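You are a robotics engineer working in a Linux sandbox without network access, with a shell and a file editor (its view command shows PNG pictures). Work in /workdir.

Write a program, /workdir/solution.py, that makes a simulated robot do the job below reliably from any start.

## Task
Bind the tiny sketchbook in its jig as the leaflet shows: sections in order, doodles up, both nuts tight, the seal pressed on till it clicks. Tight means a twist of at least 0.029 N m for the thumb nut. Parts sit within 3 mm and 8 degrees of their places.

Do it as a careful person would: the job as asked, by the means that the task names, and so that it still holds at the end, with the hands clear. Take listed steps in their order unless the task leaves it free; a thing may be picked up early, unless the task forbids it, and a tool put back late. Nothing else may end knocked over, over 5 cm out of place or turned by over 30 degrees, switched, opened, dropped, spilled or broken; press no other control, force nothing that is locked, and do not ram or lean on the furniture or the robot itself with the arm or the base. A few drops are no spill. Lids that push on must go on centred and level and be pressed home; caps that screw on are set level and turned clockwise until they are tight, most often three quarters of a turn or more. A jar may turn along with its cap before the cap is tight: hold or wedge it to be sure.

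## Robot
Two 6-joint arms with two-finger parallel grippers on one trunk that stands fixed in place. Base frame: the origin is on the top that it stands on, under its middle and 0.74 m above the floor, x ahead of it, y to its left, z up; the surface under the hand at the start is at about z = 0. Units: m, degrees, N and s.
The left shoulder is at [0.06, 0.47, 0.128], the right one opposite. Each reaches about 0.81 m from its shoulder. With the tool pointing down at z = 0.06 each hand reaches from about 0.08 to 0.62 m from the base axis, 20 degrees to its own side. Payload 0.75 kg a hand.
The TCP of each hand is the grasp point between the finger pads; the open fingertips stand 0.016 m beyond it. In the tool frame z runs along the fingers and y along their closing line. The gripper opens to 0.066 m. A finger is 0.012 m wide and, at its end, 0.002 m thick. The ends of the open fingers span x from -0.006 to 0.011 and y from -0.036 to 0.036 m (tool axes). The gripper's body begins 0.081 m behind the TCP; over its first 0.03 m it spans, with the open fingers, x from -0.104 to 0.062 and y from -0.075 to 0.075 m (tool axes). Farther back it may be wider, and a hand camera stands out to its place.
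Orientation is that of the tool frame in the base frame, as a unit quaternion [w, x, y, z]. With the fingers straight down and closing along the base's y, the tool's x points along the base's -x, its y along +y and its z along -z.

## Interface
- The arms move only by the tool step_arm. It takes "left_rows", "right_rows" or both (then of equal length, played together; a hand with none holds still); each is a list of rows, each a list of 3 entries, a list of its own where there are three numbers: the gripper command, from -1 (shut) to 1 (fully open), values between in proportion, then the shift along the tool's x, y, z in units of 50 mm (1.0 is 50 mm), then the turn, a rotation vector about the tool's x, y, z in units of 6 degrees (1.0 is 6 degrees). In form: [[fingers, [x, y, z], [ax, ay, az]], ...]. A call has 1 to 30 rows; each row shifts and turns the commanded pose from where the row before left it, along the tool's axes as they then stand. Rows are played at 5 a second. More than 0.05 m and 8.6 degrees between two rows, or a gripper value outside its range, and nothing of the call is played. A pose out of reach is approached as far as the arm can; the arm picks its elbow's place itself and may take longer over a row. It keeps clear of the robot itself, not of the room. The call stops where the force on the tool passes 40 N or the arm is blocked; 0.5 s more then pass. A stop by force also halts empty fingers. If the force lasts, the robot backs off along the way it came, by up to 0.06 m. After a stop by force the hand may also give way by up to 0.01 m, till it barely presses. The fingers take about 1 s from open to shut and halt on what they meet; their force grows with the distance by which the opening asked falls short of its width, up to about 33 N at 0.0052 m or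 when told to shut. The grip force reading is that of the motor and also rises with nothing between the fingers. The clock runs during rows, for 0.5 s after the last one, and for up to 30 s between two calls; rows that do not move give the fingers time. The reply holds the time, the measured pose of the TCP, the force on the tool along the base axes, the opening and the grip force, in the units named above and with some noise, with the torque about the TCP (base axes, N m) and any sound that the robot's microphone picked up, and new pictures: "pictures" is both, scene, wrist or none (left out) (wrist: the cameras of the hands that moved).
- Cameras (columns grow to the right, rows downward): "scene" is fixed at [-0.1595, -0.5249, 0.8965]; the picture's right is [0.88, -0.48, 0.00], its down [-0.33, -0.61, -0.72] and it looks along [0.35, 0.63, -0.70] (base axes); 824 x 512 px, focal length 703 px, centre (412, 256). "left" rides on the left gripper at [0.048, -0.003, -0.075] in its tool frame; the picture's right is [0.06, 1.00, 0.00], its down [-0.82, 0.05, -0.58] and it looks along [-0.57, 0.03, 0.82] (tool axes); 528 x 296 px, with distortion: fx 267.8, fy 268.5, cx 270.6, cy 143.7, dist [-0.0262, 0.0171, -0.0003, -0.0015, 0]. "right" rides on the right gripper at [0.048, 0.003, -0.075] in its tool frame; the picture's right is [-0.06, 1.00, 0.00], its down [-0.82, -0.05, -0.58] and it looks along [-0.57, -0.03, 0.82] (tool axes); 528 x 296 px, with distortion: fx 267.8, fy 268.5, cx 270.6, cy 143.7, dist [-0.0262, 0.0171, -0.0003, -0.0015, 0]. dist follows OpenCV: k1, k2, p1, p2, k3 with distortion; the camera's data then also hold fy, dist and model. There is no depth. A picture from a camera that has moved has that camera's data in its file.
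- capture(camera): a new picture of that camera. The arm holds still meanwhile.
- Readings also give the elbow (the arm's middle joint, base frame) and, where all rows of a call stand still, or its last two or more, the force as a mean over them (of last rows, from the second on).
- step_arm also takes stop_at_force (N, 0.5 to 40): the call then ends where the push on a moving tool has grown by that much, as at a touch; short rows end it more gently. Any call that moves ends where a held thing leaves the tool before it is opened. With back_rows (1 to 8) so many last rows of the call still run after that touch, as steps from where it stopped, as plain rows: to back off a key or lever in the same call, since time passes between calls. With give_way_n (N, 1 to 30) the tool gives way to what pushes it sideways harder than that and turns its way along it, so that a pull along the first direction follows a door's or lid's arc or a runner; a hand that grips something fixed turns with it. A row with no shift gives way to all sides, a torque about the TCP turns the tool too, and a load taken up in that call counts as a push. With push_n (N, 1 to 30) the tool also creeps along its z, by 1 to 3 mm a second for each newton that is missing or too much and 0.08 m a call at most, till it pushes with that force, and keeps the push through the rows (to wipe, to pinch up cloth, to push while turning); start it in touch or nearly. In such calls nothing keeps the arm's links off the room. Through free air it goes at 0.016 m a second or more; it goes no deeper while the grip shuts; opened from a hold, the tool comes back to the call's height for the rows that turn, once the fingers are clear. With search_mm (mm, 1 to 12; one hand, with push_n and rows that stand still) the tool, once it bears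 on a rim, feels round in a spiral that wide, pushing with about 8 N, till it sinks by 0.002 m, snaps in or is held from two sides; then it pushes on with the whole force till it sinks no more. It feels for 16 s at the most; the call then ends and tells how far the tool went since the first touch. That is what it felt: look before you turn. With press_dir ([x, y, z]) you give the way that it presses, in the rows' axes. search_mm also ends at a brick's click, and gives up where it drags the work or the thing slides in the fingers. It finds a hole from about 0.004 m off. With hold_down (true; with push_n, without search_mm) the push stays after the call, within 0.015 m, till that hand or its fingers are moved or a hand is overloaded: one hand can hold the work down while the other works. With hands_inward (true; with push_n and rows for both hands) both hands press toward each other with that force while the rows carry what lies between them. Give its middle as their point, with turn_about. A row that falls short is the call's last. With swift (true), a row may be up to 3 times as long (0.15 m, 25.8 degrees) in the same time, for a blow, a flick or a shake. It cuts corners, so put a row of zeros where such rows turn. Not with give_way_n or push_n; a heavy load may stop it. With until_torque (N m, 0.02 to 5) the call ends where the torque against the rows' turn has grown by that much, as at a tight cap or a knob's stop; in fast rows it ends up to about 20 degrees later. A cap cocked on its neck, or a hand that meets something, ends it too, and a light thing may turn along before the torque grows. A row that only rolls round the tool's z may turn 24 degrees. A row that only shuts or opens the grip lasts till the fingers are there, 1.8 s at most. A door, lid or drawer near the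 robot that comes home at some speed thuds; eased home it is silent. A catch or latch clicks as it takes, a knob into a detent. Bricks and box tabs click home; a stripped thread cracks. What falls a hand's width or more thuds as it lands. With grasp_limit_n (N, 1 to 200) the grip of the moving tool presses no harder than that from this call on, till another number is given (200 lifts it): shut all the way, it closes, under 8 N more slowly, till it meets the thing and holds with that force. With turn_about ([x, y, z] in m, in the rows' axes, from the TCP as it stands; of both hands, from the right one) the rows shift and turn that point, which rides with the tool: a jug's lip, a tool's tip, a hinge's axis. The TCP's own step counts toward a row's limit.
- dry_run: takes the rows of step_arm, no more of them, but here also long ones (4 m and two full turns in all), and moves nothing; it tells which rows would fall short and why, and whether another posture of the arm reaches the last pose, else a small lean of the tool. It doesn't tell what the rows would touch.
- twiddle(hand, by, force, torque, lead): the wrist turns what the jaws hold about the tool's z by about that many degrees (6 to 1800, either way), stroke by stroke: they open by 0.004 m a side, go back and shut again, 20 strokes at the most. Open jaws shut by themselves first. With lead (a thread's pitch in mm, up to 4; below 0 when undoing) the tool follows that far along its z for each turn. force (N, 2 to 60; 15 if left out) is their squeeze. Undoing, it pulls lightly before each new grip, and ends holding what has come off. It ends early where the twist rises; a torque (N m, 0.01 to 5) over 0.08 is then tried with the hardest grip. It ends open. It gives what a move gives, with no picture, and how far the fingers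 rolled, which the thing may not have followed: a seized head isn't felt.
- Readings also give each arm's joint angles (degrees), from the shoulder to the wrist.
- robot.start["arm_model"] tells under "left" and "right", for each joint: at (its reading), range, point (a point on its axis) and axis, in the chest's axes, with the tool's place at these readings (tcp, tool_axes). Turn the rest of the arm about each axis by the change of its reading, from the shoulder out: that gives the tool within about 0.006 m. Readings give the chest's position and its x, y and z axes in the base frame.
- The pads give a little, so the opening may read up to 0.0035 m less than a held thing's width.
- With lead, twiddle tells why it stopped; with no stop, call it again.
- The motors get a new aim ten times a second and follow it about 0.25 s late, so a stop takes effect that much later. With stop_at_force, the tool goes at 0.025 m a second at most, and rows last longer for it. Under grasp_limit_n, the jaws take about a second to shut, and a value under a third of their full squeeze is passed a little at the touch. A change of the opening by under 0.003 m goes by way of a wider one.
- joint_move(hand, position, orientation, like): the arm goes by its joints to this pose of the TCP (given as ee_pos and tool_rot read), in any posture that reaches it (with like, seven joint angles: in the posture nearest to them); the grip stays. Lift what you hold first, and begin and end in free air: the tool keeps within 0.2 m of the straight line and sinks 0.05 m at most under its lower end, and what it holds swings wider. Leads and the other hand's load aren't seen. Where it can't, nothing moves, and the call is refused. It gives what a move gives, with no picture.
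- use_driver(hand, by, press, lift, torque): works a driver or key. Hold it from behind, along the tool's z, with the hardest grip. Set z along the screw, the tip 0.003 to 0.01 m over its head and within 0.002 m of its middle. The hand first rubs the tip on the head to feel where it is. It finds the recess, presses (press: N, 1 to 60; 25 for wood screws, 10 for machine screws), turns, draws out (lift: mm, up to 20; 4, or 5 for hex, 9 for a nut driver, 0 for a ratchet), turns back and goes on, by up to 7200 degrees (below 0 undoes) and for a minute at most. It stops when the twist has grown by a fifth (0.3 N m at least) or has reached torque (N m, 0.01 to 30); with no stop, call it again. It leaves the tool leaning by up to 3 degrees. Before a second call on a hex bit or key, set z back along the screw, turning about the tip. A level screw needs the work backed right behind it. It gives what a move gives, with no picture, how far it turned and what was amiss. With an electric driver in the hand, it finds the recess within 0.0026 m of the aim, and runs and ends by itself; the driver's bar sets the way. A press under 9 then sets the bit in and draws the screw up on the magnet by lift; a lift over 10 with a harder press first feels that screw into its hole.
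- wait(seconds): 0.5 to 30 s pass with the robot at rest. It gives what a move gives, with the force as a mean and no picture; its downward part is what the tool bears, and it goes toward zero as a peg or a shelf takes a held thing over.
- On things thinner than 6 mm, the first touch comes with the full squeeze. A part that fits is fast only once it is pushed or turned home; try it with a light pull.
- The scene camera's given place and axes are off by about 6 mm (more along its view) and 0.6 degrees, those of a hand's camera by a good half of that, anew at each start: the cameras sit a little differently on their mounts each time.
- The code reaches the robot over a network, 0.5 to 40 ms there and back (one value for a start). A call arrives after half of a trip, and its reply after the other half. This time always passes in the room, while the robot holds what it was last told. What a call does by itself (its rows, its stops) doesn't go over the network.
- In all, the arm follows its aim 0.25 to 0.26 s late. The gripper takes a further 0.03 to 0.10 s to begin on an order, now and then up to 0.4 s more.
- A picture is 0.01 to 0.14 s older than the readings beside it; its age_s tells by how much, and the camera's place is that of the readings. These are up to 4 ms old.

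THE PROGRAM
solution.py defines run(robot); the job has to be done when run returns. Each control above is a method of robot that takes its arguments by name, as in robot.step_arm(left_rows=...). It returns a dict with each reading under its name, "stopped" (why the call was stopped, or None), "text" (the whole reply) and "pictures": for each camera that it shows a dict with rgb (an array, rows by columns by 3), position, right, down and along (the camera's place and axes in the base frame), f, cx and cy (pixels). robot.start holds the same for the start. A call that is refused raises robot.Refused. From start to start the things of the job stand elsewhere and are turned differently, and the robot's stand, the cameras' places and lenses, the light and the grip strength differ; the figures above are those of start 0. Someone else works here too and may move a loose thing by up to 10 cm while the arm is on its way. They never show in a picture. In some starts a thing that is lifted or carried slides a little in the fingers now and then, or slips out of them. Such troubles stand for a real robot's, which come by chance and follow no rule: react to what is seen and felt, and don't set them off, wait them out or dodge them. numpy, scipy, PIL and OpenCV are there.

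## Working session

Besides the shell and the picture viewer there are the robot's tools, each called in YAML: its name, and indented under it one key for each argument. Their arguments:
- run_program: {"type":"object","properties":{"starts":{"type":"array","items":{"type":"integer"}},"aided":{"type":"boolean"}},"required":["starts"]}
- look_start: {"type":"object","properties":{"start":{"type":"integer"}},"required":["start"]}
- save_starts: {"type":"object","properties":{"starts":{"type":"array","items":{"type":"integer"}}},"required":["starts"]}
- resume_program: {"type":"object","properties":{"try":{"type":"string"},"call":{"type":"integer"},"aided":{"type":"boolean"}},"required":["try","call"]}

Start 0 reads:
time: 0.0
left_ee_pos: [0.3101, 0.4849, 0.2754]
left_tool_rot: [-0.007, 0.0, 1.0, 0.0]
left_wrist_force: [-0.1, 0.5, 0.0]
left_wrist_torque: [-0.03, -0.03, 0.04]
left_grip_width: 0.066
left_grip_force: 0.0
left_joint angles: [-3.3, -19.4, 0.0, 100.9, -0.1, 99.3, -3.4]
left_elbow: [0.0161, 0.467, 0.4311]
right_ee_pos: [0.3958, -0.4695, 0.2032]
right_tool_rot: [-0.007, 0.001, 1.0, 0.001]
right_wrist_force: [-0.8, 0.7, -0.2]
right_wrist_torque: [-0.04, 0.03, -0.02]
right_grip_width: 0.066
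right_grip_force: 0.1
right_joint angles: [0.0, -3.7, 0.0, 99.1, 0.1, 85.4, 0.1]
right_elbow: [0.0997, -0.4699, 0.4308]
chest position: [0.0001, -0.0001, 0.128]
chest axes: [[1.0, 0.0, 0.0], [0.0, 1.0, 0.0], [0.0, 0.0, 1.0]]
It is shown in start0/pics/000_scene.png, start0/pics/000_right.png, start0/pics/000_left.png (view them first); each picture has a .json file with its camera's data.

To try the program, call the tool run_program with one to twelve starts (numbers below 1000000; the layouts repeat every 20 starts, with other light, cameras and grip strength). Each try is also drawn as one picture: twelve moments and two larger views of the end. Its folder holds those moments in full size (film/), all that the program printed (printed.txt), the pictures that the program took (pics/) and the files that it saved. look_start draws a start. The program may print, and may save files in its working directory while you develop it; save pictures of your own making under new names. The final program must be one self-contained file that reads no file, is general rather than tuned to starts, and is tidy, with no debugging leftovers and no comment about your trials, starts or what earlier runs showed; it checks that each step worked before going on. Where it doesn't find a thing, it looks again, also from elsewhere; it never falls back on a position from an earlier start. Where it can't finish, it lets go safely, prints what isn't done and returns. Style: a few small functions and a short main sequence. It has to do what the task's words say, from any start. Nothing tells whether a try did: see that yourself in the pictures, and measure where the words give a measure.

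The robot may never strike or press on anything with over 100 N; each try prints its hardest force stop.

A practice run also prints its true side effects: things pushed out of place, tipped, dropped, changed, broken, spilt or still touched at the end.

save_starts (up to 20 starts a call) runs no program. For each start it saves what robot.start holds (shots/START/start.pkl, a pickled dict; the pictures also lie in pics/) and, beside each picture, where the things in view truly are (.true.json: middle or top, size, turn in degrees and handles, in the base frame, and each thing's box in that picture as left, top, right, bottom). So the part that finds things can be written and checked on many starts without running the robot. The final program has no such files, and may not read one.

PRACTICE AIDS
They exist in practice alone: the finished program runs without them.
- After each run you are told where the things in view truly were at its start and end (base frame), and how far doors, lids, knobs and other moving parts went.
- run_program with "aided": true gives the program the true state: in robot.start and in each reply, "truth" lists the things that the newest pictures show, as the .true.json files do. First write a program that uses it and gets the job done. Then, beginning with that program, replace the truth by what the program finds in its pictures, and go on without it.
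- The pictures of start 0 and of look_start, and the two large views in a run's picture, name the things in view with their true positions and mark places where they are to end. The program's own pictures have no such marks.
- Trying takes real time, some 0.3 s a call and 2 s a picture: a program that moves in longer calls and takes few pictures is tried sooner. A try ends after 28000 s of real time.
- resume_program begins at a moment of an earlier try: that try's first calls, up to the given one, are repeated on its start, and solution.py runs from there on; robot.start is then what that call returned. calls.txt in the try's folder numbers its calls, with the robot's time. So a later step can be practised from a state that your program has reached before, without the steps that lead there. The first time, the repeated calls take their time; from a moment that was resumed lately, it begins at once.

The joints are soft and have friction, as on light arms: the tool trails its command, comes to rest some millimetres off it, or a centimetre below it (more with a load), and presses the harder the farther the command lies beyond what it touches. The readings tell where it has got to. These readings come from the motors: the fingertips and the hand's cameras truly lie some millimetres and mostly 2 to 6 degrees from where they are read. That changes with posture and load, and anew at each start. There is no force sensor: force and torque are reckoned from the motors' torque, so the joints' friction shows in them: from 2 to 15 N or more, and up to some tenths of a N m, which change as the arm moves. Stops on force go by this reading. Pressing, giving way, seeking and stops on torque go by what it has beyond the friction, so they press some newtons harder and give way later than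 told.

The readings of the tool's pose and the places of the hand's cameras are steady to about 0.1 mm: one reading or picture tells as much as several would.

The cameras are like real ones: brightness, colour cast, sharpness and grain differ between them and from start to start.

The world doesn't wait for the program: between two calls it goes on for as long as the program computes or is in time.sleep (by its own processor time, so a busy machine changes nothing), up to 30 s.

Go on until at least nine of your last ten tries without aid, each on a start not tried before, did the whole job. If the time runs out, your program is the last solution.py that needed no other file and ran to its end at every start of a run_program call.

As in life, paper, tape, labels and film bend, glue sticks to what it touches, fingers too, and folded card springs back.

```bash
cd /workdir; ls -laR . | head -50; for f in start0/pics/*.json; do echo $f; cat $f; echo; done; nproc; free -g; python3 -V
```

```text
.:
total 16
drwxr-xr-x  4 agent agent 4096 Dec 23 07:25 .
drwxr-xr-x 22 root  root  4096 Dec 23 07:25 ..
drwxr-xr-x  2 agent agent 4096 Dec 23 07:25 pics
drwxr-xr-x  3 agent agent 4096 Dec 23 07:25 start0

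./pics:
total 8
drwxr-xr-x 2 agent agent 4096 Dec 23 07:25 .
drwxr-xr-x 4 agent agent 4096 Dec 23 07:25 ..

./start0:
total 12
drwxr-xr-x 3 agent agent 4096 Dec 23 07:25 .
drwxr-xr-x 4 agent agent 4096 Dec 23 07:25 ..
drwxr-xr-x 2 agent agent 4096 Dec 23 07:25 pics

./start0/pics:
total 1112
drwxr-xr-x 2 agent agent   4096 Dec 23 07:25 .
drwxr-xr-x 3 agent agent   4096 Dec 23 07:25 ..
-rw-r--r-- 1 agent agent    278 Jan  1  1970 000_left.json
-rw-r--r-- 1 agent agent 204839 Jan  1  1970 000_left.png
-rw-r--r-- 1 agent agent    277 Jan  1  1970 000_right.json
-rw-r--r-- 1 agent agent 188750 Jan  1  1970 000_right.png
-rw-r--r-- 1 agent agent    198 Jan  1  1970 000_scene.json
-rw-r--r-- 1 agent agent 714709 Jan  1  1970 000_scene.png
start0/pics/000_left.json
{"position": [0.2627, 0.4817, 0.3505], "right": [-0.0592, 0.9982, 0.0012], "down": [0.8241, 0.0482, 0.5644], "along": [0.5633, 0.0344, -0.8254], "f": 267.8, "cx": 270.6, "cy": 143.7, "fy": 268.5, "dist": [-0.0262, 0.0171, -0.0003, -0.0015, 0], "model": "radial", "age_s": 0.048}
start0/pics/000_right.json
{"position": [0.349, -0.4661, 0.2779], "right": [0.062, 0.9981, 0.0015], "down": [0.8239, -0.052, 0.5643], "along": [0.5634, -0.0338, -0.8256], "f": 267.8, "cx": 270.6, "cy": 143.7, "fy": 268.5, "dist": [-0.0262, 0.0171, -0.0003, -0.0015, 0], "model": "radial", "age_s": 0.052}
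start0/pics/000_scene.json
{"position": [-0.1595, -0.5249, 0.8965], "right": [0.8772, -0.48, 0.0], "down": [-0.3337, -0.6098, -0.7189], "along": [0.3451, 0.6306, -0.6952], "f": 703.4, "cx": 412.0, "cy": 256.0, "age_s": 0.023}
2
               total        used        free      shared  buff/cache   available
Mem:               3           0           3           0           0           3
Swap:              0           0           0
Python 3.13.15
```

View /workdir/start0/pics/000_scene.png

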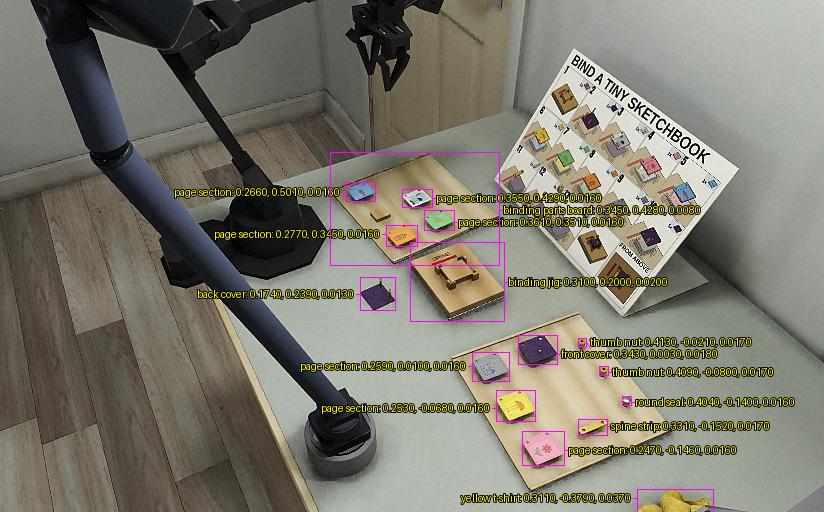

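View /workdir/start0/pics/000_right.png

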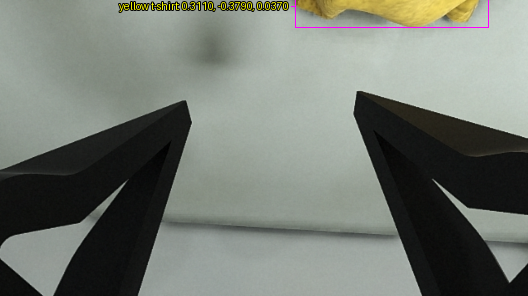

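View /workdir/start0/pics/000_left.png

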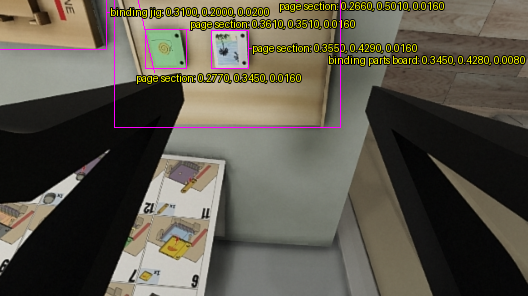

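save_starts:
  starts: [0,1,2,3,4,5,6,7,8,9,10,11,12,13,14,15,16,17,18,19]

```text
shots/0: start.pkl, pics/000_scene.true.json, pics/000_right.true.json, pics/000_left.true.json
shots/1: start.pkl, pics/000_scene.true.json, pics/000_right.true.json, pics/000_left.true.json
shots/2: start.pkl, pics/000_scene.true.json, pics/000_right.true.json, pics/000_left.true.json
shots/3: start.pkl, pics/000_scene.true.json, pics/000_right.true.json, pics/000_left.true.json
shots/4: start.pkl, pics/000_scene.true.json, pics/000_right.true.json, pics/000_left.true.json
shots/5: start.pkl, pics/000_scene.true.json, pics/000_right.true.json, pics/000_left.true.json
shots/6: start.pkl, pics/000_scene.true.json, pics/000_right.true.json, pics/000_left.true.json
shots/7: start.pkl, pics/000_scene.true.json, pics/000_right.true.json, pics/000_left.true.json
shots/8: start.pkl, pics/000_scene.true.json, pics/000_right.true.json, pics/000_left.true.json
shots/9: start.pkl, pics/000_scene.true.json, pics/000_right.true.json, pics/000_left.true.json
shots/10: start.pkl, pics/000_scene.true.json, pics/000_right.true.json, pics/000_left.true.json
shots/11: start.pkl, pics/000_scene.true.json, pics/000_right.true.json, pics/000_left.true.json
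shots/12: start.pkl, pics/000_scene.true.json, pics/000_right.true.json, pics/000_left.true.json
shots/13: start.pkl, pics/000_scene.true.json, pics/000_right.true.json, pics/000_left.true.json
shots/14: start.pkl, pics/000_scene.true.json, pics/000_right.true.json, pics/000_left.true.json
shots/15: start.pkl, pics/000_scene.true.json, pics/000_right.true.json, pics/000_left.true.json
shots/16: start.pkl, pics/000_scene.true.json, pics/000_right.true.json, pics/000_left.true.json
shots/17: start.pkl, pics/000_scene.true.json, pics/000_right.true.json, pics/000_left.true.json
shots/18: start.pkl, pics/000_scene.true.json, pics/000_right.true.json, pics/000_left.true.json
shots/19: start.pkl, pics/000_scene.true.json, pics/000_right.true.json, pics/000_left.true.json
```

look_start:
  start: 1

```text
time: 0.0
left_ee_pos: [0.3754, 0.3506, 0.278]
left_tool_rot: [-0.005, 0.001, 1.0, 0.003]
left_wrist_force: [-0.2, 0.3, -0.7]
left_wrist_torque: [-0.01, 0.03, 0.0]
left_grip_width: 0.0661
left_grip_force: 0.1
left_joint angles: [20.8, -3.1, 0.0, 84.1, 0.0, 99.7, 20.6]
left_elbow: [0.1, 0.4549, 0.431]
right_ee_pos: [0.3954, -0.4692, 0.2032]
right_tool_rot: [-0.007, 0.001, 1.0, 0.001]
right_wrist_force: [0.0, 0.6, -0.4]
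right_wrist_torque: [-0.03, -0.04, 0.01]
right_grip_width: 0.0661
right_grip_force: 0.0
right_joint angles: [0.1, -3.8, 0.0, 99.2, 0.1, 85.5, 0.1]
right_elbow: [0.0998, -0.4701, 0.4311]
chest position: [0.0001, -0.0002, 0.1279]
chest axes: [[1.0, 0.0, 0.0], [0.0, 1.0, 0.0], [0.0, 0.0, 1.0]]
pictures: runs/002_start1/pics/000_scene.png, runs/002_start1/pics/000_right.png, runs/002_start1/pics/000_left.png
```

```bash
cd /workdir; ls . shots/0 shots/0/pics runs/*; cat shots/0/pics/000_scene.true.json; echo; python3 -c "
import pickle
d=pickle.load(open('shots/0/start.pkl','rb'))
for k,v in d.items():
    if k=='pictures':
        for c,p in v.items(): print(c,{a:(b.shape if a=='rgb' else b) for a,b in p.items()})
    else: print(k,':',v)
"
```

```text
.:
pics
runs
shots
start0

runs/002_start1:
pics

shots/0:
pics
start.pkl

shots/0/pics:
000_left.json
000_left.png
000_left.true.json
000_right.json
000_right.png
000_right.true.json
000_scene.json
000_scene.png
000_scene.true.json
{"time_s": 0.0, "things": [{"name": "back cover", "centre": [0.174, 0.239, 0.013], "size": [0.044, 0.05, 0.026], "yaw": -176.0, "tilt": 0, "foot_top_z": [0.0, 0.026], "box": [360, 277, 395, 310]}, {"name": "page section", "centre": [0.355, 0.429, 0.016], "size": [0.041, 0.045, 0.002], "yaw": -86.0, "tilt": 0, "foot_top_z": [0.015, 0.017], "box": [402, 189, 432, 207]}, {"name": "page section", "centre": [0.247, -0.146, 0.016], "size": [0.041, 0.045, 0.002], "yaw": -95.0, "tilt": 0, "foot_top_z": [0.015, 0.017], "box": [522, 431, 564, 465]}, {"name": "page section", "centre": [0.266, 0.501, 0.016], "size": [0.041, 0.045, 0.002], "yaw": -86.0, "tilt": 0, "foot_top_z": [0.015, 0.017], "box": [346, 182, 375, 201]}, {"name": "page section", "centre": [0.253, -0.068, 0.016], "size": [0.041, 0.045, 0.002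], "yaw": -95.0, "tilt": 0, "foot_top_z": [0.015, 0.017], "box": [496, 390, 535, 421]}, {"name": "page section", "centre": [0.361, 0.351, 0.016], "size": [0.041, 0.045, 0.002], "yaw": -86.0, "tilt": 0, "foot_top_z": [0.015, 0.017], "box": [424, 210, 454, 230]}, {"name": "page section", "centre": [0.277, 0.345, 0.016], "size": [0.041, 0.045, 0.002], "yaw": -86.0, "tilt": 0, "foot_top_z": [0.015, 0.017], "box": [386, 225, 417, 246]}, {"name": "page section", "centre": [0.259, 0.01, 0.016], "size": [0.041, 0.045, 0.002], "yaw": -95.0, "tilt": 0, "foot_top_z": [0.015, 0.017], "box": [472, 352, 509, 381]}, {"name": "front cover", "centre": [0.343, 0.003, 0.018], "size": [0.044, 0.05, 0.006], "yaw": -95.0, "tilt": 0, "foot_top_z": [0.015, 0.021], "box": [518, 335, 557, 364]}, {"name": "spine strip", "centre": [0.331, -0.152, 0.017], "size": [0.01, 0.046, 0.003], "yaw": -95.0, "tilt": 0, "foot_top_z": [0.015, 0.018], "box": [578, 419, 607, 435]}, {"name": "thumb nut", "centre": [0.413, -0.021, 0.017], "size": [0.012, 0.012, 0.009], "yaw": -95.0, "tilt": 0, "foot_top_z": [0.012, 0.021], "box": [578, 338, 586, 347]}, {"name": "thumb nut", "centre": [0.409, -0.08, 0.017], "size": [0.012, 0.012, 0.009], "yaw": -95.0, "tilt": 0, "foot_top_z": [0.012, 0.021], "box": [599, 366, 608, 375]}, {"name": "round seal", "centre": [0.404, -0.14, 0.016], "size": [0.012, 0.012, 0.008], "yaw": -95.0, "tilt": 0, "foot_top_z": [0.012, 0.02], "box": [622, 396, 631, 405]}, {"name": "yellow t-shirt", "centre": [0.311, -0.379, 0.037], "corners": [[0.204, -0.332, 0.012], [0.24, -0.419, 0.034], [0.389, -0.464, 0.002], [0.398, -0.31, 0.012]], "top_z": 0.114, "own_corners": [[0.23, -0.334, 0.002], [0.398, -0.31, 0.012], [0.376, -0.364, 0.001], [0.276, -0.38, 0.001]], "lies_open": 0.19, "neck": [0.398, -0.439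, 0.006], "box": [637, 489, 713, 512]}, {"name": "binding parts board", "centre": [0.345, 0.428, 0.008], "size": [0.25, 0.24, 0.015], "yaw": -86.0, "tilt": 0, "foot_top_z": [0.0, 0.015], "box": [330, 152, 499, 265]}, {"name": "binding jig", "centre": [0.31, 0.2, 0.02], "size": [0.14, 0.11, 0.04], "yaw": -90.0, "tilt": 0, "foot_top_z": [0.0, 0.04], "box": [410, 242, 504, 321]}]}
stopped : None
text : time: 0.0
left_ee_pos: [0.3101, 0.4849, 0.2754]
left_tool_rot: [-0.007, 0.0, 1.0, 0.0]
left_wrist_force: [-0.1, 0.5, 0.0]
left_wrist_torque: [-0.03, -0.03, 0.04]
left_grip_width: 0.066
left_grip_force: 0.0
left_joint angles: [-3.3, -19.4, 0.0, 100.9, -0.1, 99.3, -3.4]
left_elbow: [0.0161, 0.467, 0.4311]
right_ee_pos: [0.3958, -0.4695, 0.2032]
right_tool_rot: [-0.007, 0.001, 1.0, 0.001]
right_wrist_force: [-0.8, 0.7, -0.2]
right_wrist_torque: [-0.04, 0.03, -0.02]
right_grip_width: 0.066
right_grip_force: 0.1
right_joint angles: [0.0, -3.7, 0.0, 99.1, 0.1, 85.4, 0.1]
right_elbow: [0.0997, -0.4699, 0.4308]
chest position: [0.0001, -0.0001, 0.128]
chest axes: [[1.0, 0.0, 0.0], [0.0, 1.0, 0.0], [0.0, 0.0, 1.0]]
time : 0.0
left_ee_pos : [0.3101, 0.4849, 0.2754]
left_tool_rot : [-0.007, 0.0, 1.0, 0.0]
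left_wrist_force : [-0.1, 0.5, 0.0]
left_wrist_torque : [-0.03, -0.03, 0.04]
left_grip_width : 0.066
left_grip_force : 0.0
left_joint angles : [-3.3, -19.4, 0.0, 100.9, -0.1, 99.3, -3.4]
left_elbow : [0.0161, 0.467, 0.4311]
right_ee_pos : [0.3958, -0.4695, 0.2032]
right_tool_rot : [-0.007, 0.001, 1.0, 0.001]
right_wrist_force : [-0.8, 0.7, -0.2]
right_wrist_torque : [-0.04, 0.03, -0.02]
right_grip_width : 0.066
right_grip_force : 0.1
right_joint angles : [0.0, -3.7, 0.0, 99.1, 0.1, 85.4, 0.1]
right_elbow : [0.0997, -0.4699, 0.4308]
chest position : [0.0001, -0.0001, 0.128]
chest axes : [[1.0, 0.0, 0.0], [0.0, 1.0, 0.0], [0.0, 0.0, 1.0]]
scene {'position': array([-0.1595, -0.5249,  0.8965]), 'right': array([ 0.8772, -0.48  ,  0.    ]), 'down': array([-0.3337, -0.6098, -0.7189]), 'along': array([ 0.3451,  0.6306, -0.6952]), 'f': 703.4, 'cx': 412.0, 'cy': 256.0, 'age_s': 0.023, 'rgb': (512, 824, 3)}
right {'position': array([ 0.349 , -0.4661,  0.2779]), 'right': array([0.062 , 0.9981, 0.0015]), 'down': array([ 0.8239, -0.052 ,  0.5643]), 'along': array([ 0.5634, -0.0338, -0.8256]), 'f': 267.8, 'cx': 270.6, 'cy': 143.7, 'fy': 268.5, 'dist': array([-0.0262,  0.0171, -0.0003, -0.0015,  0.    ]), 'model': 'radial', 'age_s': 0.052, 'rgb': (296, 528, 3)}
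left {'position': array([0.2627, 0.4817, 0.3505]), 'right': array([-0.0592,  0.9982,  0.0012]), 'down': array([0.8241, 0.0482, 0.5644]), 'along': array([ 0.5633,  0.0344, -0.8254]), 'f': 267.8, 'cx': 270.6, 'cy': 143.7, 'fy': 268.5, 'dist': array([-0.0262,  0.0171, -0.0003, -0.0015,  0.    ]), 'model': 'radial', 'age_s': 0.048, 'rgb': (296, 528, 3)}
arm_model : {'left': {'at': [-3.32, -19.42, 0.0, 100.92, -0.07, 99.32, -3.38], 'range': [[-175.0, 175.0], [-104.0, 70.0], [0.0, 0.0], [2.0, 178.0], [-175.0, 175.0], [-105.0, 126.0], [-175.0, 175.0]], 'point': [[0.06, 0.47, -0.048], [0.06, 0.47, 0.0], [0.06, 0.47, 0.0], [0.0165, 0.4675, 0.3028], [0.214, 0.4789, 0.3323], [0.3127, 0.4847, 0.3471], [0.3112, 0.4847, 0.2424]], 'axis': [[0.0, 0.0, -1.0], [-0.0579, 0.9983, 0.0], [0.0, 0.0, 0.0], [-0.0579, 0.9983, 0.0], [-0.9873, -0.0573, -0.1479], [-0.0581, 0.9983, 0.0013], [0.0143, -0.0004, 0.9999]], 'slides': [False, False, False, False, False, False, False], 'tcp': [0.3099, 0.4848, 0.1474], 'tool_axes': [[-0.9999, 0.0, 0.0136], [0.0, 1.0, 0.0004], [-0.0136, 0.0004, -0.9999]]}, 'right': {'at': [0.02, -3.74, 0.0, 99.15, 0.12, 85.4, 0.09], 'range': [[-175.0, 175.0], [-104.0, 70.0], [0.0, 0.0], [2.0, 178.0], [-175.0, 175.0], [-105.0, 126.0], [-175.0, 175.0]], 'point': [[0.06, -0.47, -0.048], [0.06, -0.47, 0.0], [0.06, -0.47, 0.0], [0.0998, -0.47, 0.3033], [0.299, -0.4699, 0.2845], [0.3985, -0.4699, 0.275], [0.397, -0.4697, 0.1703]], 'axis': [[0.0, 0.0, 1.0], [-0.0004, 1.0, 0.0], [0.0, 0.0, 0.0], [-0.0004, 1.0, 0.0], [0.9956, 0.0004, -0.0942], [-0.0002, 1.0, 0.0021], [-0.0141, 0.0021, -0.9999]], 'slides': [False, False, False, False, False, False, False], 'tcp': [0.3958, -0.4695, 0.0753], 'tool_axes': [[-0.9999, 0.0022, 0.0133], [0.0022, 1.0, 0.0021], [-0.0133, 0.0021, -0.9999]]}}
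```

View /workdir/runs/002_start1/pics/000_scene.png

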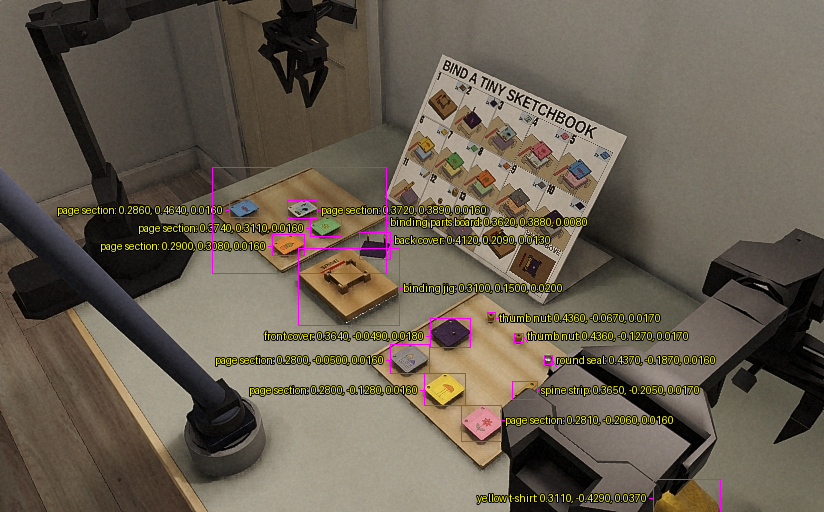

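```bash
cd /workdir; mkdir -p tmp; python3 -c "
from PIL import Image
import pickle, numpy as np
for k in range(2):
    W=Image.new('RGB',(824*2,512*5//1))
ims=[]
for s in range(20):
    d=pickle.load(open(f'shots/{s}/start.pkl','rb'))
    ims.append(Image.fromarray(d['pictures']['scene']['rgb']))
for k in range(4):
    W=Image.new('RGB',(824*2,512*3))
    for i in range(6):
        j=k*6+i
        if j<20: W.paste(ims[j],((i%2)*824,(i//2)*512))
    W.save(f'tmp/m{k}.png')
"
python3 - <<'E'
import json,pickle
for s in range(20):
    t=json.load(open(f'/workdir/shots/{s}/pics/000_scene.true.json'))['things']
    d=pickle.load(open(f'/workdir/shots/{s}/start.pkl','rb'))
    print(s,d['pictures']['scene']['position'],d['pictures']['scene']['f'],d['left_ee_pos'],d['right_ee_pos'], d['arm_model']['left']['point'][0], d['chest position'])
    for x in t:
        if x['name'] not in('page section','thumb nut'): print('    ',x['name'],x['centre'],x.get('yaw'),x.get('size'))
E
```

```text
0 [-0.1595 -0.5249  0.8965] 703.4 [0.3101, 0.4849, 0.2754] [0.3958, -0.4695, 0.2032] [0.06, 0.47, -0.048] [0.0001, -0.0001, 0.128]
     back cover [0.174, 0.239, 0.013] -176.0 [0.044, 0.05, 0.026]
     front cover [0.343, 0.003, 0.018] -95.0 [0.044, 0.05, 0.006]
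     spine strip [0.331, -0.152, 0.017] -95.0 [0.01, 0.046, 0.003]
     round seal [0.404, -0.14, 0.016] -95.0 [0.012, 0.012, 0.008]
     yellow t-shirt [0.311, -0.379, 0.037] None None
     binding parts board [0.345, 0.428, 0.008] -86.0 [0.25, 0.24, 0.015]
     binding jig [0.31, 0.2, 0.02] -90.0 [0.14, 0.11, 0.04]
1 [-0.1734 -0.5931  0.7927] 680.2 [0.3754, 0.3506, 0.278] [0.3954, -0.4692, 0.2032] [0.06, 0.47, -0.048] [0.0001, -0.0002, 0.1279]
     back cover [0.412, 0.209, 0.013] -142.0 [0.044, 0.05, 0.026]
     front cover [0.364, -0.049, 0.018] -90.0 [0.044, 0.05, 0.006]
     spine strip [0.365, -0.205, 0.017] -90.0 [0.01, 0.046, 0.003]
     round seal [0.437, -0.187, 0.016] -90.0 [0.012, 0.012, 0.008]
     yellow t-shirt [0.311, -0.429, 0.037] None None
     binding parts board [0.362, 0.388, 0.008] -88.0 [0.25, 0.24, 0.015]
     binding jig [0.31, 0.15, 0.02] -90.0 [0.14, 0.11, 0.04]
2 [-0.5788  1.1623  1.1998] 703.4 [0.2701, 0.4048, 0.3271] [0.3956, -0.4707, 0.2034] [0.06, 0.47, -0.048] [-0.0001, 0.0001, 0.1279]
     back cover [0.203, 0.403, 0.017] -41.0 [0.044, 0.05, 0.026]
     front cover [0.364, -0.005, 0.018] -88.0 [0.044, 0.05, 0.006]
     spine strip [0.37, -0.161, 0.017] -88.0 [0.01, 0.046, 0.003]
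     yellow t-shirt [0.311, -0.429, 0.037] None None
     binding parts board [0.338, 0.422, 0.008] -96.0 [0.25, 0.24, 0.015]
     binding jig [0.31, 0.15, 0.02] -90.0 [0.14, 0.11, 0.04]
     binding parts board [0.357, -0.083, 0.008] -88.0 [0.25, 0.24, 0.015]
3 [-0.3326 -0.5431  0.7035] 703.4 [0.2792, 0.4317, 0.3244] [0.3954, -0.4699, 0.2033] [0.06, 0.47, -0.048] [0.0, 0.0001, 0.1279]
     back cover [0.266, 0.486, 0.03] 136.0 [0.044, 0.05, 0.026]
     front cover [0.349, -0.018, 0.018] -94.0 [0.044, 0.05, 0.006]
     spine strip [0.339, -0.174, 0.017] -94.0 [0.01, 0.046, 0.003]
     round seal [0.412, -0.161, 0.016] -94.0 [0.012, 0.012, 0.008]
     yellow t-shirt [0.311, -0.429, 0.037] None None
     binding parts board [0.363, 0.415, 0.008] -80.0 [0.25, 0.24, 0.015]
     binding jig [0.31, 0.15, 0.02] -90.0 [0.14, 0.11, 0.04]
4 [ 0.0429 -0.5219  0.9799] 634.5 [0.2935, 0.3356, 0.319] [0.3954, -0.4698, 0.2033] [0.06, 0.47, -0.048] [0.0002, 0.0, 0.128]
     back cover [0.225, 0.497, 0.027] -94.0 [0.044, 0.05, 0.026]
     front cover [0.369, -0.043, 0.018] -93.0 [0.044, 0.05, 0.006]
     spine strip [0.361, -0.199, 0.017] -93.0 [0.01, 0.046, 0.003]
     round seal [0.434, -0.185, 0.016] -93.0 [0.012, 0.012, 0.008]
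     yellow t-shirt [0.311, -0.429, 0.037] None None
     binding parts board [0.328, 0.428, 0.008] -87.0 [0.25, 0.24, 0.015]
     binding jig [0.31, 0.15, 0.02] -90.0 [0.14, 0.11, 0.04]
5 [-0.1883 -0.7569  1.1805] 703.4 [0.2845, 0.3072, 0.3377] [0.3956, -0.4708, 0.2029] [0.06, 0.47, -0.048] [0.0002, -0.0001, 0.128]
     back cover [0.474, 0.218, 0.013] -96.0 [0.044, 0.05, 0.026]
     front cover [0.332, -0.011, 0.018] -74.0 [0.044, 0.05, 0.006]
     spine strip [0.375, -0.161, 0.017] -74.0 [0.01, 0.046, 0.003]
     round seal [0.439, -0.124, 0.016] -74.0 [0.012, 0.012, 0.008]
     yellow t-shirt [0.311, -0.379, 0.037] None None
     binding jig [0.31, 0.2, 0.02] -90.0 [0.14, 0.11, 0.04]
     binding parts board [0.322, 0.479, 0.008] -90.0 [0.25, 0.24, 0.015]
6 [-0.1142  0.0373  0.9953] 682.6 [0.403, 0.3504, 0.2665] [0.3508, -0.0396, 0.218] [0.06, 0.47, -0.048] [-0.0002, -0.0001, 0.128]
     back cover [0.177, 0.131, 0.013] -3.0 [0.044, 0.05, 0.026]
     front cover [0.381, -0.032, 0.018] -85.0 [0.044, 0.05, 0.006]
     spine strip [0.395, -0.187, 0.017] -85.0 [0.01, 0.046, 0.003]
     round seal [0.465, -0.163, 0.016] -85.0 [0.012, 0.012, 0.008]
     binding parts board [0.378, -0.111, 0.008] -85.0 [0.25, 0.24, 0.015]
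     binding parts board [0.324, 0.409, 0.008] -91.0 [0.25, 0.24, 0.015]
     binding jig [0.31, 0.15, 0.02] -90.0 [0.14, 0.11, 0.04]
7 [-0.2463 -0.4793  0.8586] 703.4 [0.2855, 0.384, 0.3154] [0.3954, -0.4693, 0.2034] [0.06, 0.47, -0.048] [-0.0002, 0.0001, 0.1279]
     back cover [0.428, 0.284, 0.018] -151.0 [0.044, 0.05, 0.026]
     front cover [0.336, 0.021, 0.018] -86.0 [0.044, 0.05, 0.006]
     spine strip [0.348, -0.135, 0.017] -86.0 [0.01, 0.046, 0.003]
     round seal [0.419, -0.111, 0.016] -86.0 [0.012, 0.012, 0.008]
     yellow t-shirt [0.311, -0.379, 0.037] None None
     binding parts board [0.354, 0.434, 0.008] -86.0 [0.25, 0.24, 0.015]
     binding jig [0.31, 0.2, 0.02] -90.0 [0.14, 0.11, 0.04]
8 [-0.184  -0.7891  1.164 ] 703.4 [0.2543, 0.3756, 0.3318] [0.3952, -0.4711, 0.2031] [0.06, 0.47, -0.048] [-0.0, 0.0002, 0.128]
     back cover [0.237, 0.484, 0.028] 61.0 [0.044, 0.05, 0.026]
     front cover [0.364, -0.031, 0.018] -96.0 [0.044, 0.05, 0.006]
     spine strip [0.347, -0.186, 0.017] -96.0 [0.01, 0.046, 0.003]
     round seal [0.42, -0.176, 0.016] -96.0 [0.012, 0.012, 0.008]
     yellow t-shirt [0.311, -0.429, 0.037] None None
     binding parts board [0.33, 0.425, 0.008] -90.0 [0.25, 0.24, 0.015]
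     binding jig [0.31, 0.15, 0.02] -90.0 [0.14, 0.11, 0.04]
9 [-0.1783 -0.7241  1.2281] 703.4 [0.329, 0.3589, 0.287] [0.3955, -0.4708, 0.2029] [0.06, 0.47, -0.048] [-0.0, 0.0001, 0.128]
     back cover [0.377, 0.292, 0.013] -116.0 [0.044, 0.05, 0.026]
     front cover [0.327, 0.014, 0.018] -85.0 [0.044, 0.05, 0.006]
     spine strip [0.34, -0.141, 0.017] -85.0 [0.01, 0.046, 0.003]
     round seal [0.41, -0.118, 0.016] -85.0 [0.012, 0.012, 0.008]
     yellow t-shirt [0.261, -0.379, 0.037] None None
     binding parts board [0.301, 0.487, 0.008] -91.0 [0.25, 0.24, 0.015]
     binding jig [0.26, 0.2, 0.02] -90.0 [0.14, 0.11, 0.04]
10 [ 0.1084 -0.354   0.8881] 528.5 [0.2696, 0.32, 0.3367] [0.2884, 0.0069, 0.2176] [0.06, 0.47, -0.048] [0.0001, 0.0002, 0.128]
     back cover [0.232, 0.517, 0.023] 104.0 [0.044, 0.05, 0.026]
     front cover [0.388, -0.027, 0.018] -97.0 [0.044, 0.05, 0.006]
     spine strip [0.37, -0.182, 0.017] -97.0 [0.01, 0.046, 0.003]
     round seal [0.444, -0.173, 0.016] -97.0 [0.012, 0.012, 0.008]
     binding parts board [0.369, -0.103, 0.008] -97.0 [0.25, 0.24, 0.015]
     binding jig [0.31, 0.15, 0.02] -90.0 [0.14, 0.11, 0.04]
     binding parts board [0.338, 0.397, 0.008] -90.0 [0.25, 0.24, 0.015]
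11 [-0.2518 -0.5636  0.3603] 703.4 [0.2947, 0.1955, 0.2775] [0.346, -0.0657, 0.2175] [0.06, 0.47, -0.048] [0.0, -0.0001, 0.128]
     back cover [0.323, 0.235, 0.024] -121.0 [0.044, 0.05, 0.026]
     front cover [0.382, -0.086, 0.018] -92.0 [0.044, 0.05, 0.006]
     spine strip [0.377, -0.242, 0.017] -92.0 [0.01, 0.046, 0.003]
     round seal [0.449, -0.226, 0.016] -92.0 [0.012, 0.012, 0.008]
     binding parts board [0.369, -0.164, 0.008] -92.0 [0.25, 0.24, 0.015]
     binding jig [0.31, 0.1, 0.02] -90.0 [0.14, 0.11, 0.04]
     binding parts board [0.358, 0.358, 0.008] -85.0 [0.25, 0.24, 0.015]
12 [-0.2638  0.6083  0.6078] 703.4 [0.3307, 0.2564, 0.2768] [0.2856, -0.0413, 0.2383] [0.06, 0.47, -0.048] [0.0, 0.0, 0.128]
     back cover [0.24, 0.279, 0.019] -171.0 [0.044, 0.05, 0.026]
     front cover [0.33, -0.085, 0.018] -90.0 [0.044, 0.05, 0.006]
     spine strip [0.331, -0.241, 0.017] -90.0 [0.01, 0.046, 0.003]
     round seal [0.403, -0.223, 0.016] -90.0 [0.012, 0.012, 0.008]
     binding parts board [0.32, -0.163, 0.008] -90.0 [0.25, 0.24, 0.015]
     binding jig [0.31, 0.1, 0.02] -90.0 [0.14, 0.11, 0.04]
     binding parts board [0.355, 0.351, 0.008] -85.0 [0.25, 0.24, 0.015]
13 [0.0485 0.8245 0.6017] 655.1 [0.2985, 0.2934, 0.3453] [0.289, -0.0031, 0.2178] [0.06, 0.47, -0.048] [0.0, -0.0001, 0.128]
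     back cover [0.204, 0.151, 0.013] -56.0 [0.044, 0.05, 0.026]
     front cover [0.348, -0.056, 0.018] -89.0 [0.044, 0.05, 0.006]
     spine strip [0.351, -0.212, 0.017] -89.0 [0.01, 0.046, 0.003]
     round seal [0.423, -0.192, 0.016] -89.0 [0.012, 0.012, 0.008]
     binding jig [0.31, 0.1, 0.02] -90.0 [0.14, 0.11, 0.04]
     binding parts board [0.339, -0.134, 0.008] -89.0 [0.25, 0.24, 0.015]
     binding leaflet [0.604, 0.098, 0.133] -88.0 [0.42, 0.193, 0.265]
14 [-0.2717 -0.6642  0.6607] 700.9 [0.301, 0.4187, 0.2975] [0.395, -0.4696, 0.2033] [0.06, 0.47, -0.048] [0.0, 0.0001, 0.1281]
     back cover [0.308, 0.446, 0.025] -147.0 [0.044, 0.05, 0.026]
     front cover [0.361, -0.002, 0.018] -90.0 [0.044, 0.05, 0.006]
     spine strip [0.359, -0.158, 0.017] -90.0 [0.01, 0.046, 0.003]
     round seal [0.431, -0.141, 0.016] -90.0 [0.012, 0.012, 0.008]
     yellow t-shirt [0.311, -0.429, 0.037] None None
     binding parts board [0.339, 0.423, 0.008] -85.0 [0.25, 0.24, 0.015]
     binding jig [0.31, 0.15, 0.02] -90.0 [0.14, 0.11, 0.04]
15 [ 0.0297 -0.5558  0.9367] 653.9 [0.2837, 0.3824, 0.3424] [0.3955, -0.4707, 0.2032] [0.06, 0.47, -0.048] [-0.0, -0.0002, 0.128]
     back cover [0.232, 0.405, 0.022] -16.0 [0.044, 0.05, 0.026]
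     front cover [0.34, -0.01, 0.018] -86.0 [0.044, 0.05, 0.006]
     spine strip [0.351, -0.166, 0.017] -86.0 [0.01, 0.046, 0.003]
     round seal [0.421, -0.143, 0.016] -86.0 [0.012, 0.012, 0.008]
     yellow t-shirt [0.311, -0.429, 0.037] None None
     binding parts board [0.345, 0.425, 0.008] -94.0 [0.25, 0.24, 0.015]
     binding jig [0.31, 0.15, 0.02] -90.0 [0.14, 0.11, 0.04]
16 [-0.181  -0.5587  0.8332] 661.9 [0.2897, 0.302, 0.3166] [0.3956, -0.4696, 0.2035] [0.06, 0.47, -0.048] [-0.0001, 0.0, 0.1279]
     back cover [0.383, 0.408, 0.025] -8.0 [0.044, 0.05, 0.026]
     front cover [0.362, -0.001, 0.018] -96.0 [0.044, 0.05, 0.006]
     spine strip [0.347, -0.156, 0.017] -96.0 [0.01, 0.046, 0.003]
     round seal [0.42, -0.146, 0.016] -96.0 [0.012, 0.012, 0.008]
     yellow t-shirt [0.311, -0.429, 0.037] None None
     binding parts board [0.336, 0.409, 0.008] -97.0 [0.25, 0.24, 0.015]
     binding jig [0.31, 0.15, 0.02] -90.0 [0.14, 0.11, 0.04]
17 [ 0.0871 -0.7417  0.3822] 703.4 [0.3868, 0.3289, 0.2397] [0.2884, -0.0133, 0.2176] [0.06, 0.47, -0.048] [-0.0, 0.0001, 0.1279]
     back cover [0.234, 0.262, 0.026] -92.0 [0.044, 0.05, 0.026]
     front cover [0.358, -0.088, 0.018] -81.0 [0.044, 0.05, 0.006]
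     spine strip [0.383, -0.243, 0.017] -81.0 [0.01, 0.046, 0.003]
     round seal [0.451, -0.214, 0.016] -81.0 [0.012, 0.012, 0.008]
     binding jig [0.31, 0.1, 0.02] -90.0 [0.14, 0.11, 0.04]
     binding parts board [0.341, 0.363, 0.008] -90.0 [0.25, 0.24, 0.015]
     binding parts board [0.361, -0.167, 0.008] -81.0 [0.25, 0.24, 0.015]
18 [-0.2172  0.1217  1.3557] 703.4 [0.283, 0.4211, 0.2954] [0.2889, 0.0024, 0.2176] [0.06, 0.47, -0.048] [0.0001, 0.0001, 0.1281]
     back cover [0.378, 0.444, 0.019] 164.0 [0.044, 0.05, 0.026]
     front cover [0.303, -0.018, 0.018] -80.0 [0.044, 0.05, 0.006]
     spine strip [0.329, -0.172, 0.017] -80.0 [0.01, 0.046, 0.003]
     binding parts board [0.306, -0.097, 0.008] -80.0 [0.25, 0.24, 0.015]
     binding jig [0.26, 0.2, 0.02] -90.0 [0.14, 0.11, 0.04]
     binding parts board [0.309, 0.481, 0.008] -87.0 [0.25, 0.24, 0.015]
     binding leaflet [0.569, 0.206, 0.133] -91.0 [0.42, 0.193, 0.265]
19 [-0.292  -0.4941  0.8108] 703.4 [0.363, 0.434, 0.2585] [0.3953, -0.4693, 0.2035] [0.06, 0.47, -0.048] [-0.0002, 0.0001, 0.1281]
     back cover [0.214, 0.231, 0.013] 87.0 [0.044, 0.05, 0.026]
     front cover [0.35, 0.0, 0.018] -88.0 [0.044, 0.05, 0.006]
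     spine strip [0.354, -0.156, 0.017] -88.0 [0.01, 0.046, 0.003]
     round seal [0.426, -0.136, 0.016] -88.0 [0.012, 0.012, 0.008]
     yellow t-shirt [0.311, -0.429, 0.037] None None
     binding parts board [0.351, 0.405, 0.008] -93.0 [0.25, 0.24, 0.015]
     binding jig [0.31, 0.15, 0.02] -90.0 [0.14, 0.11, 0.04]
```

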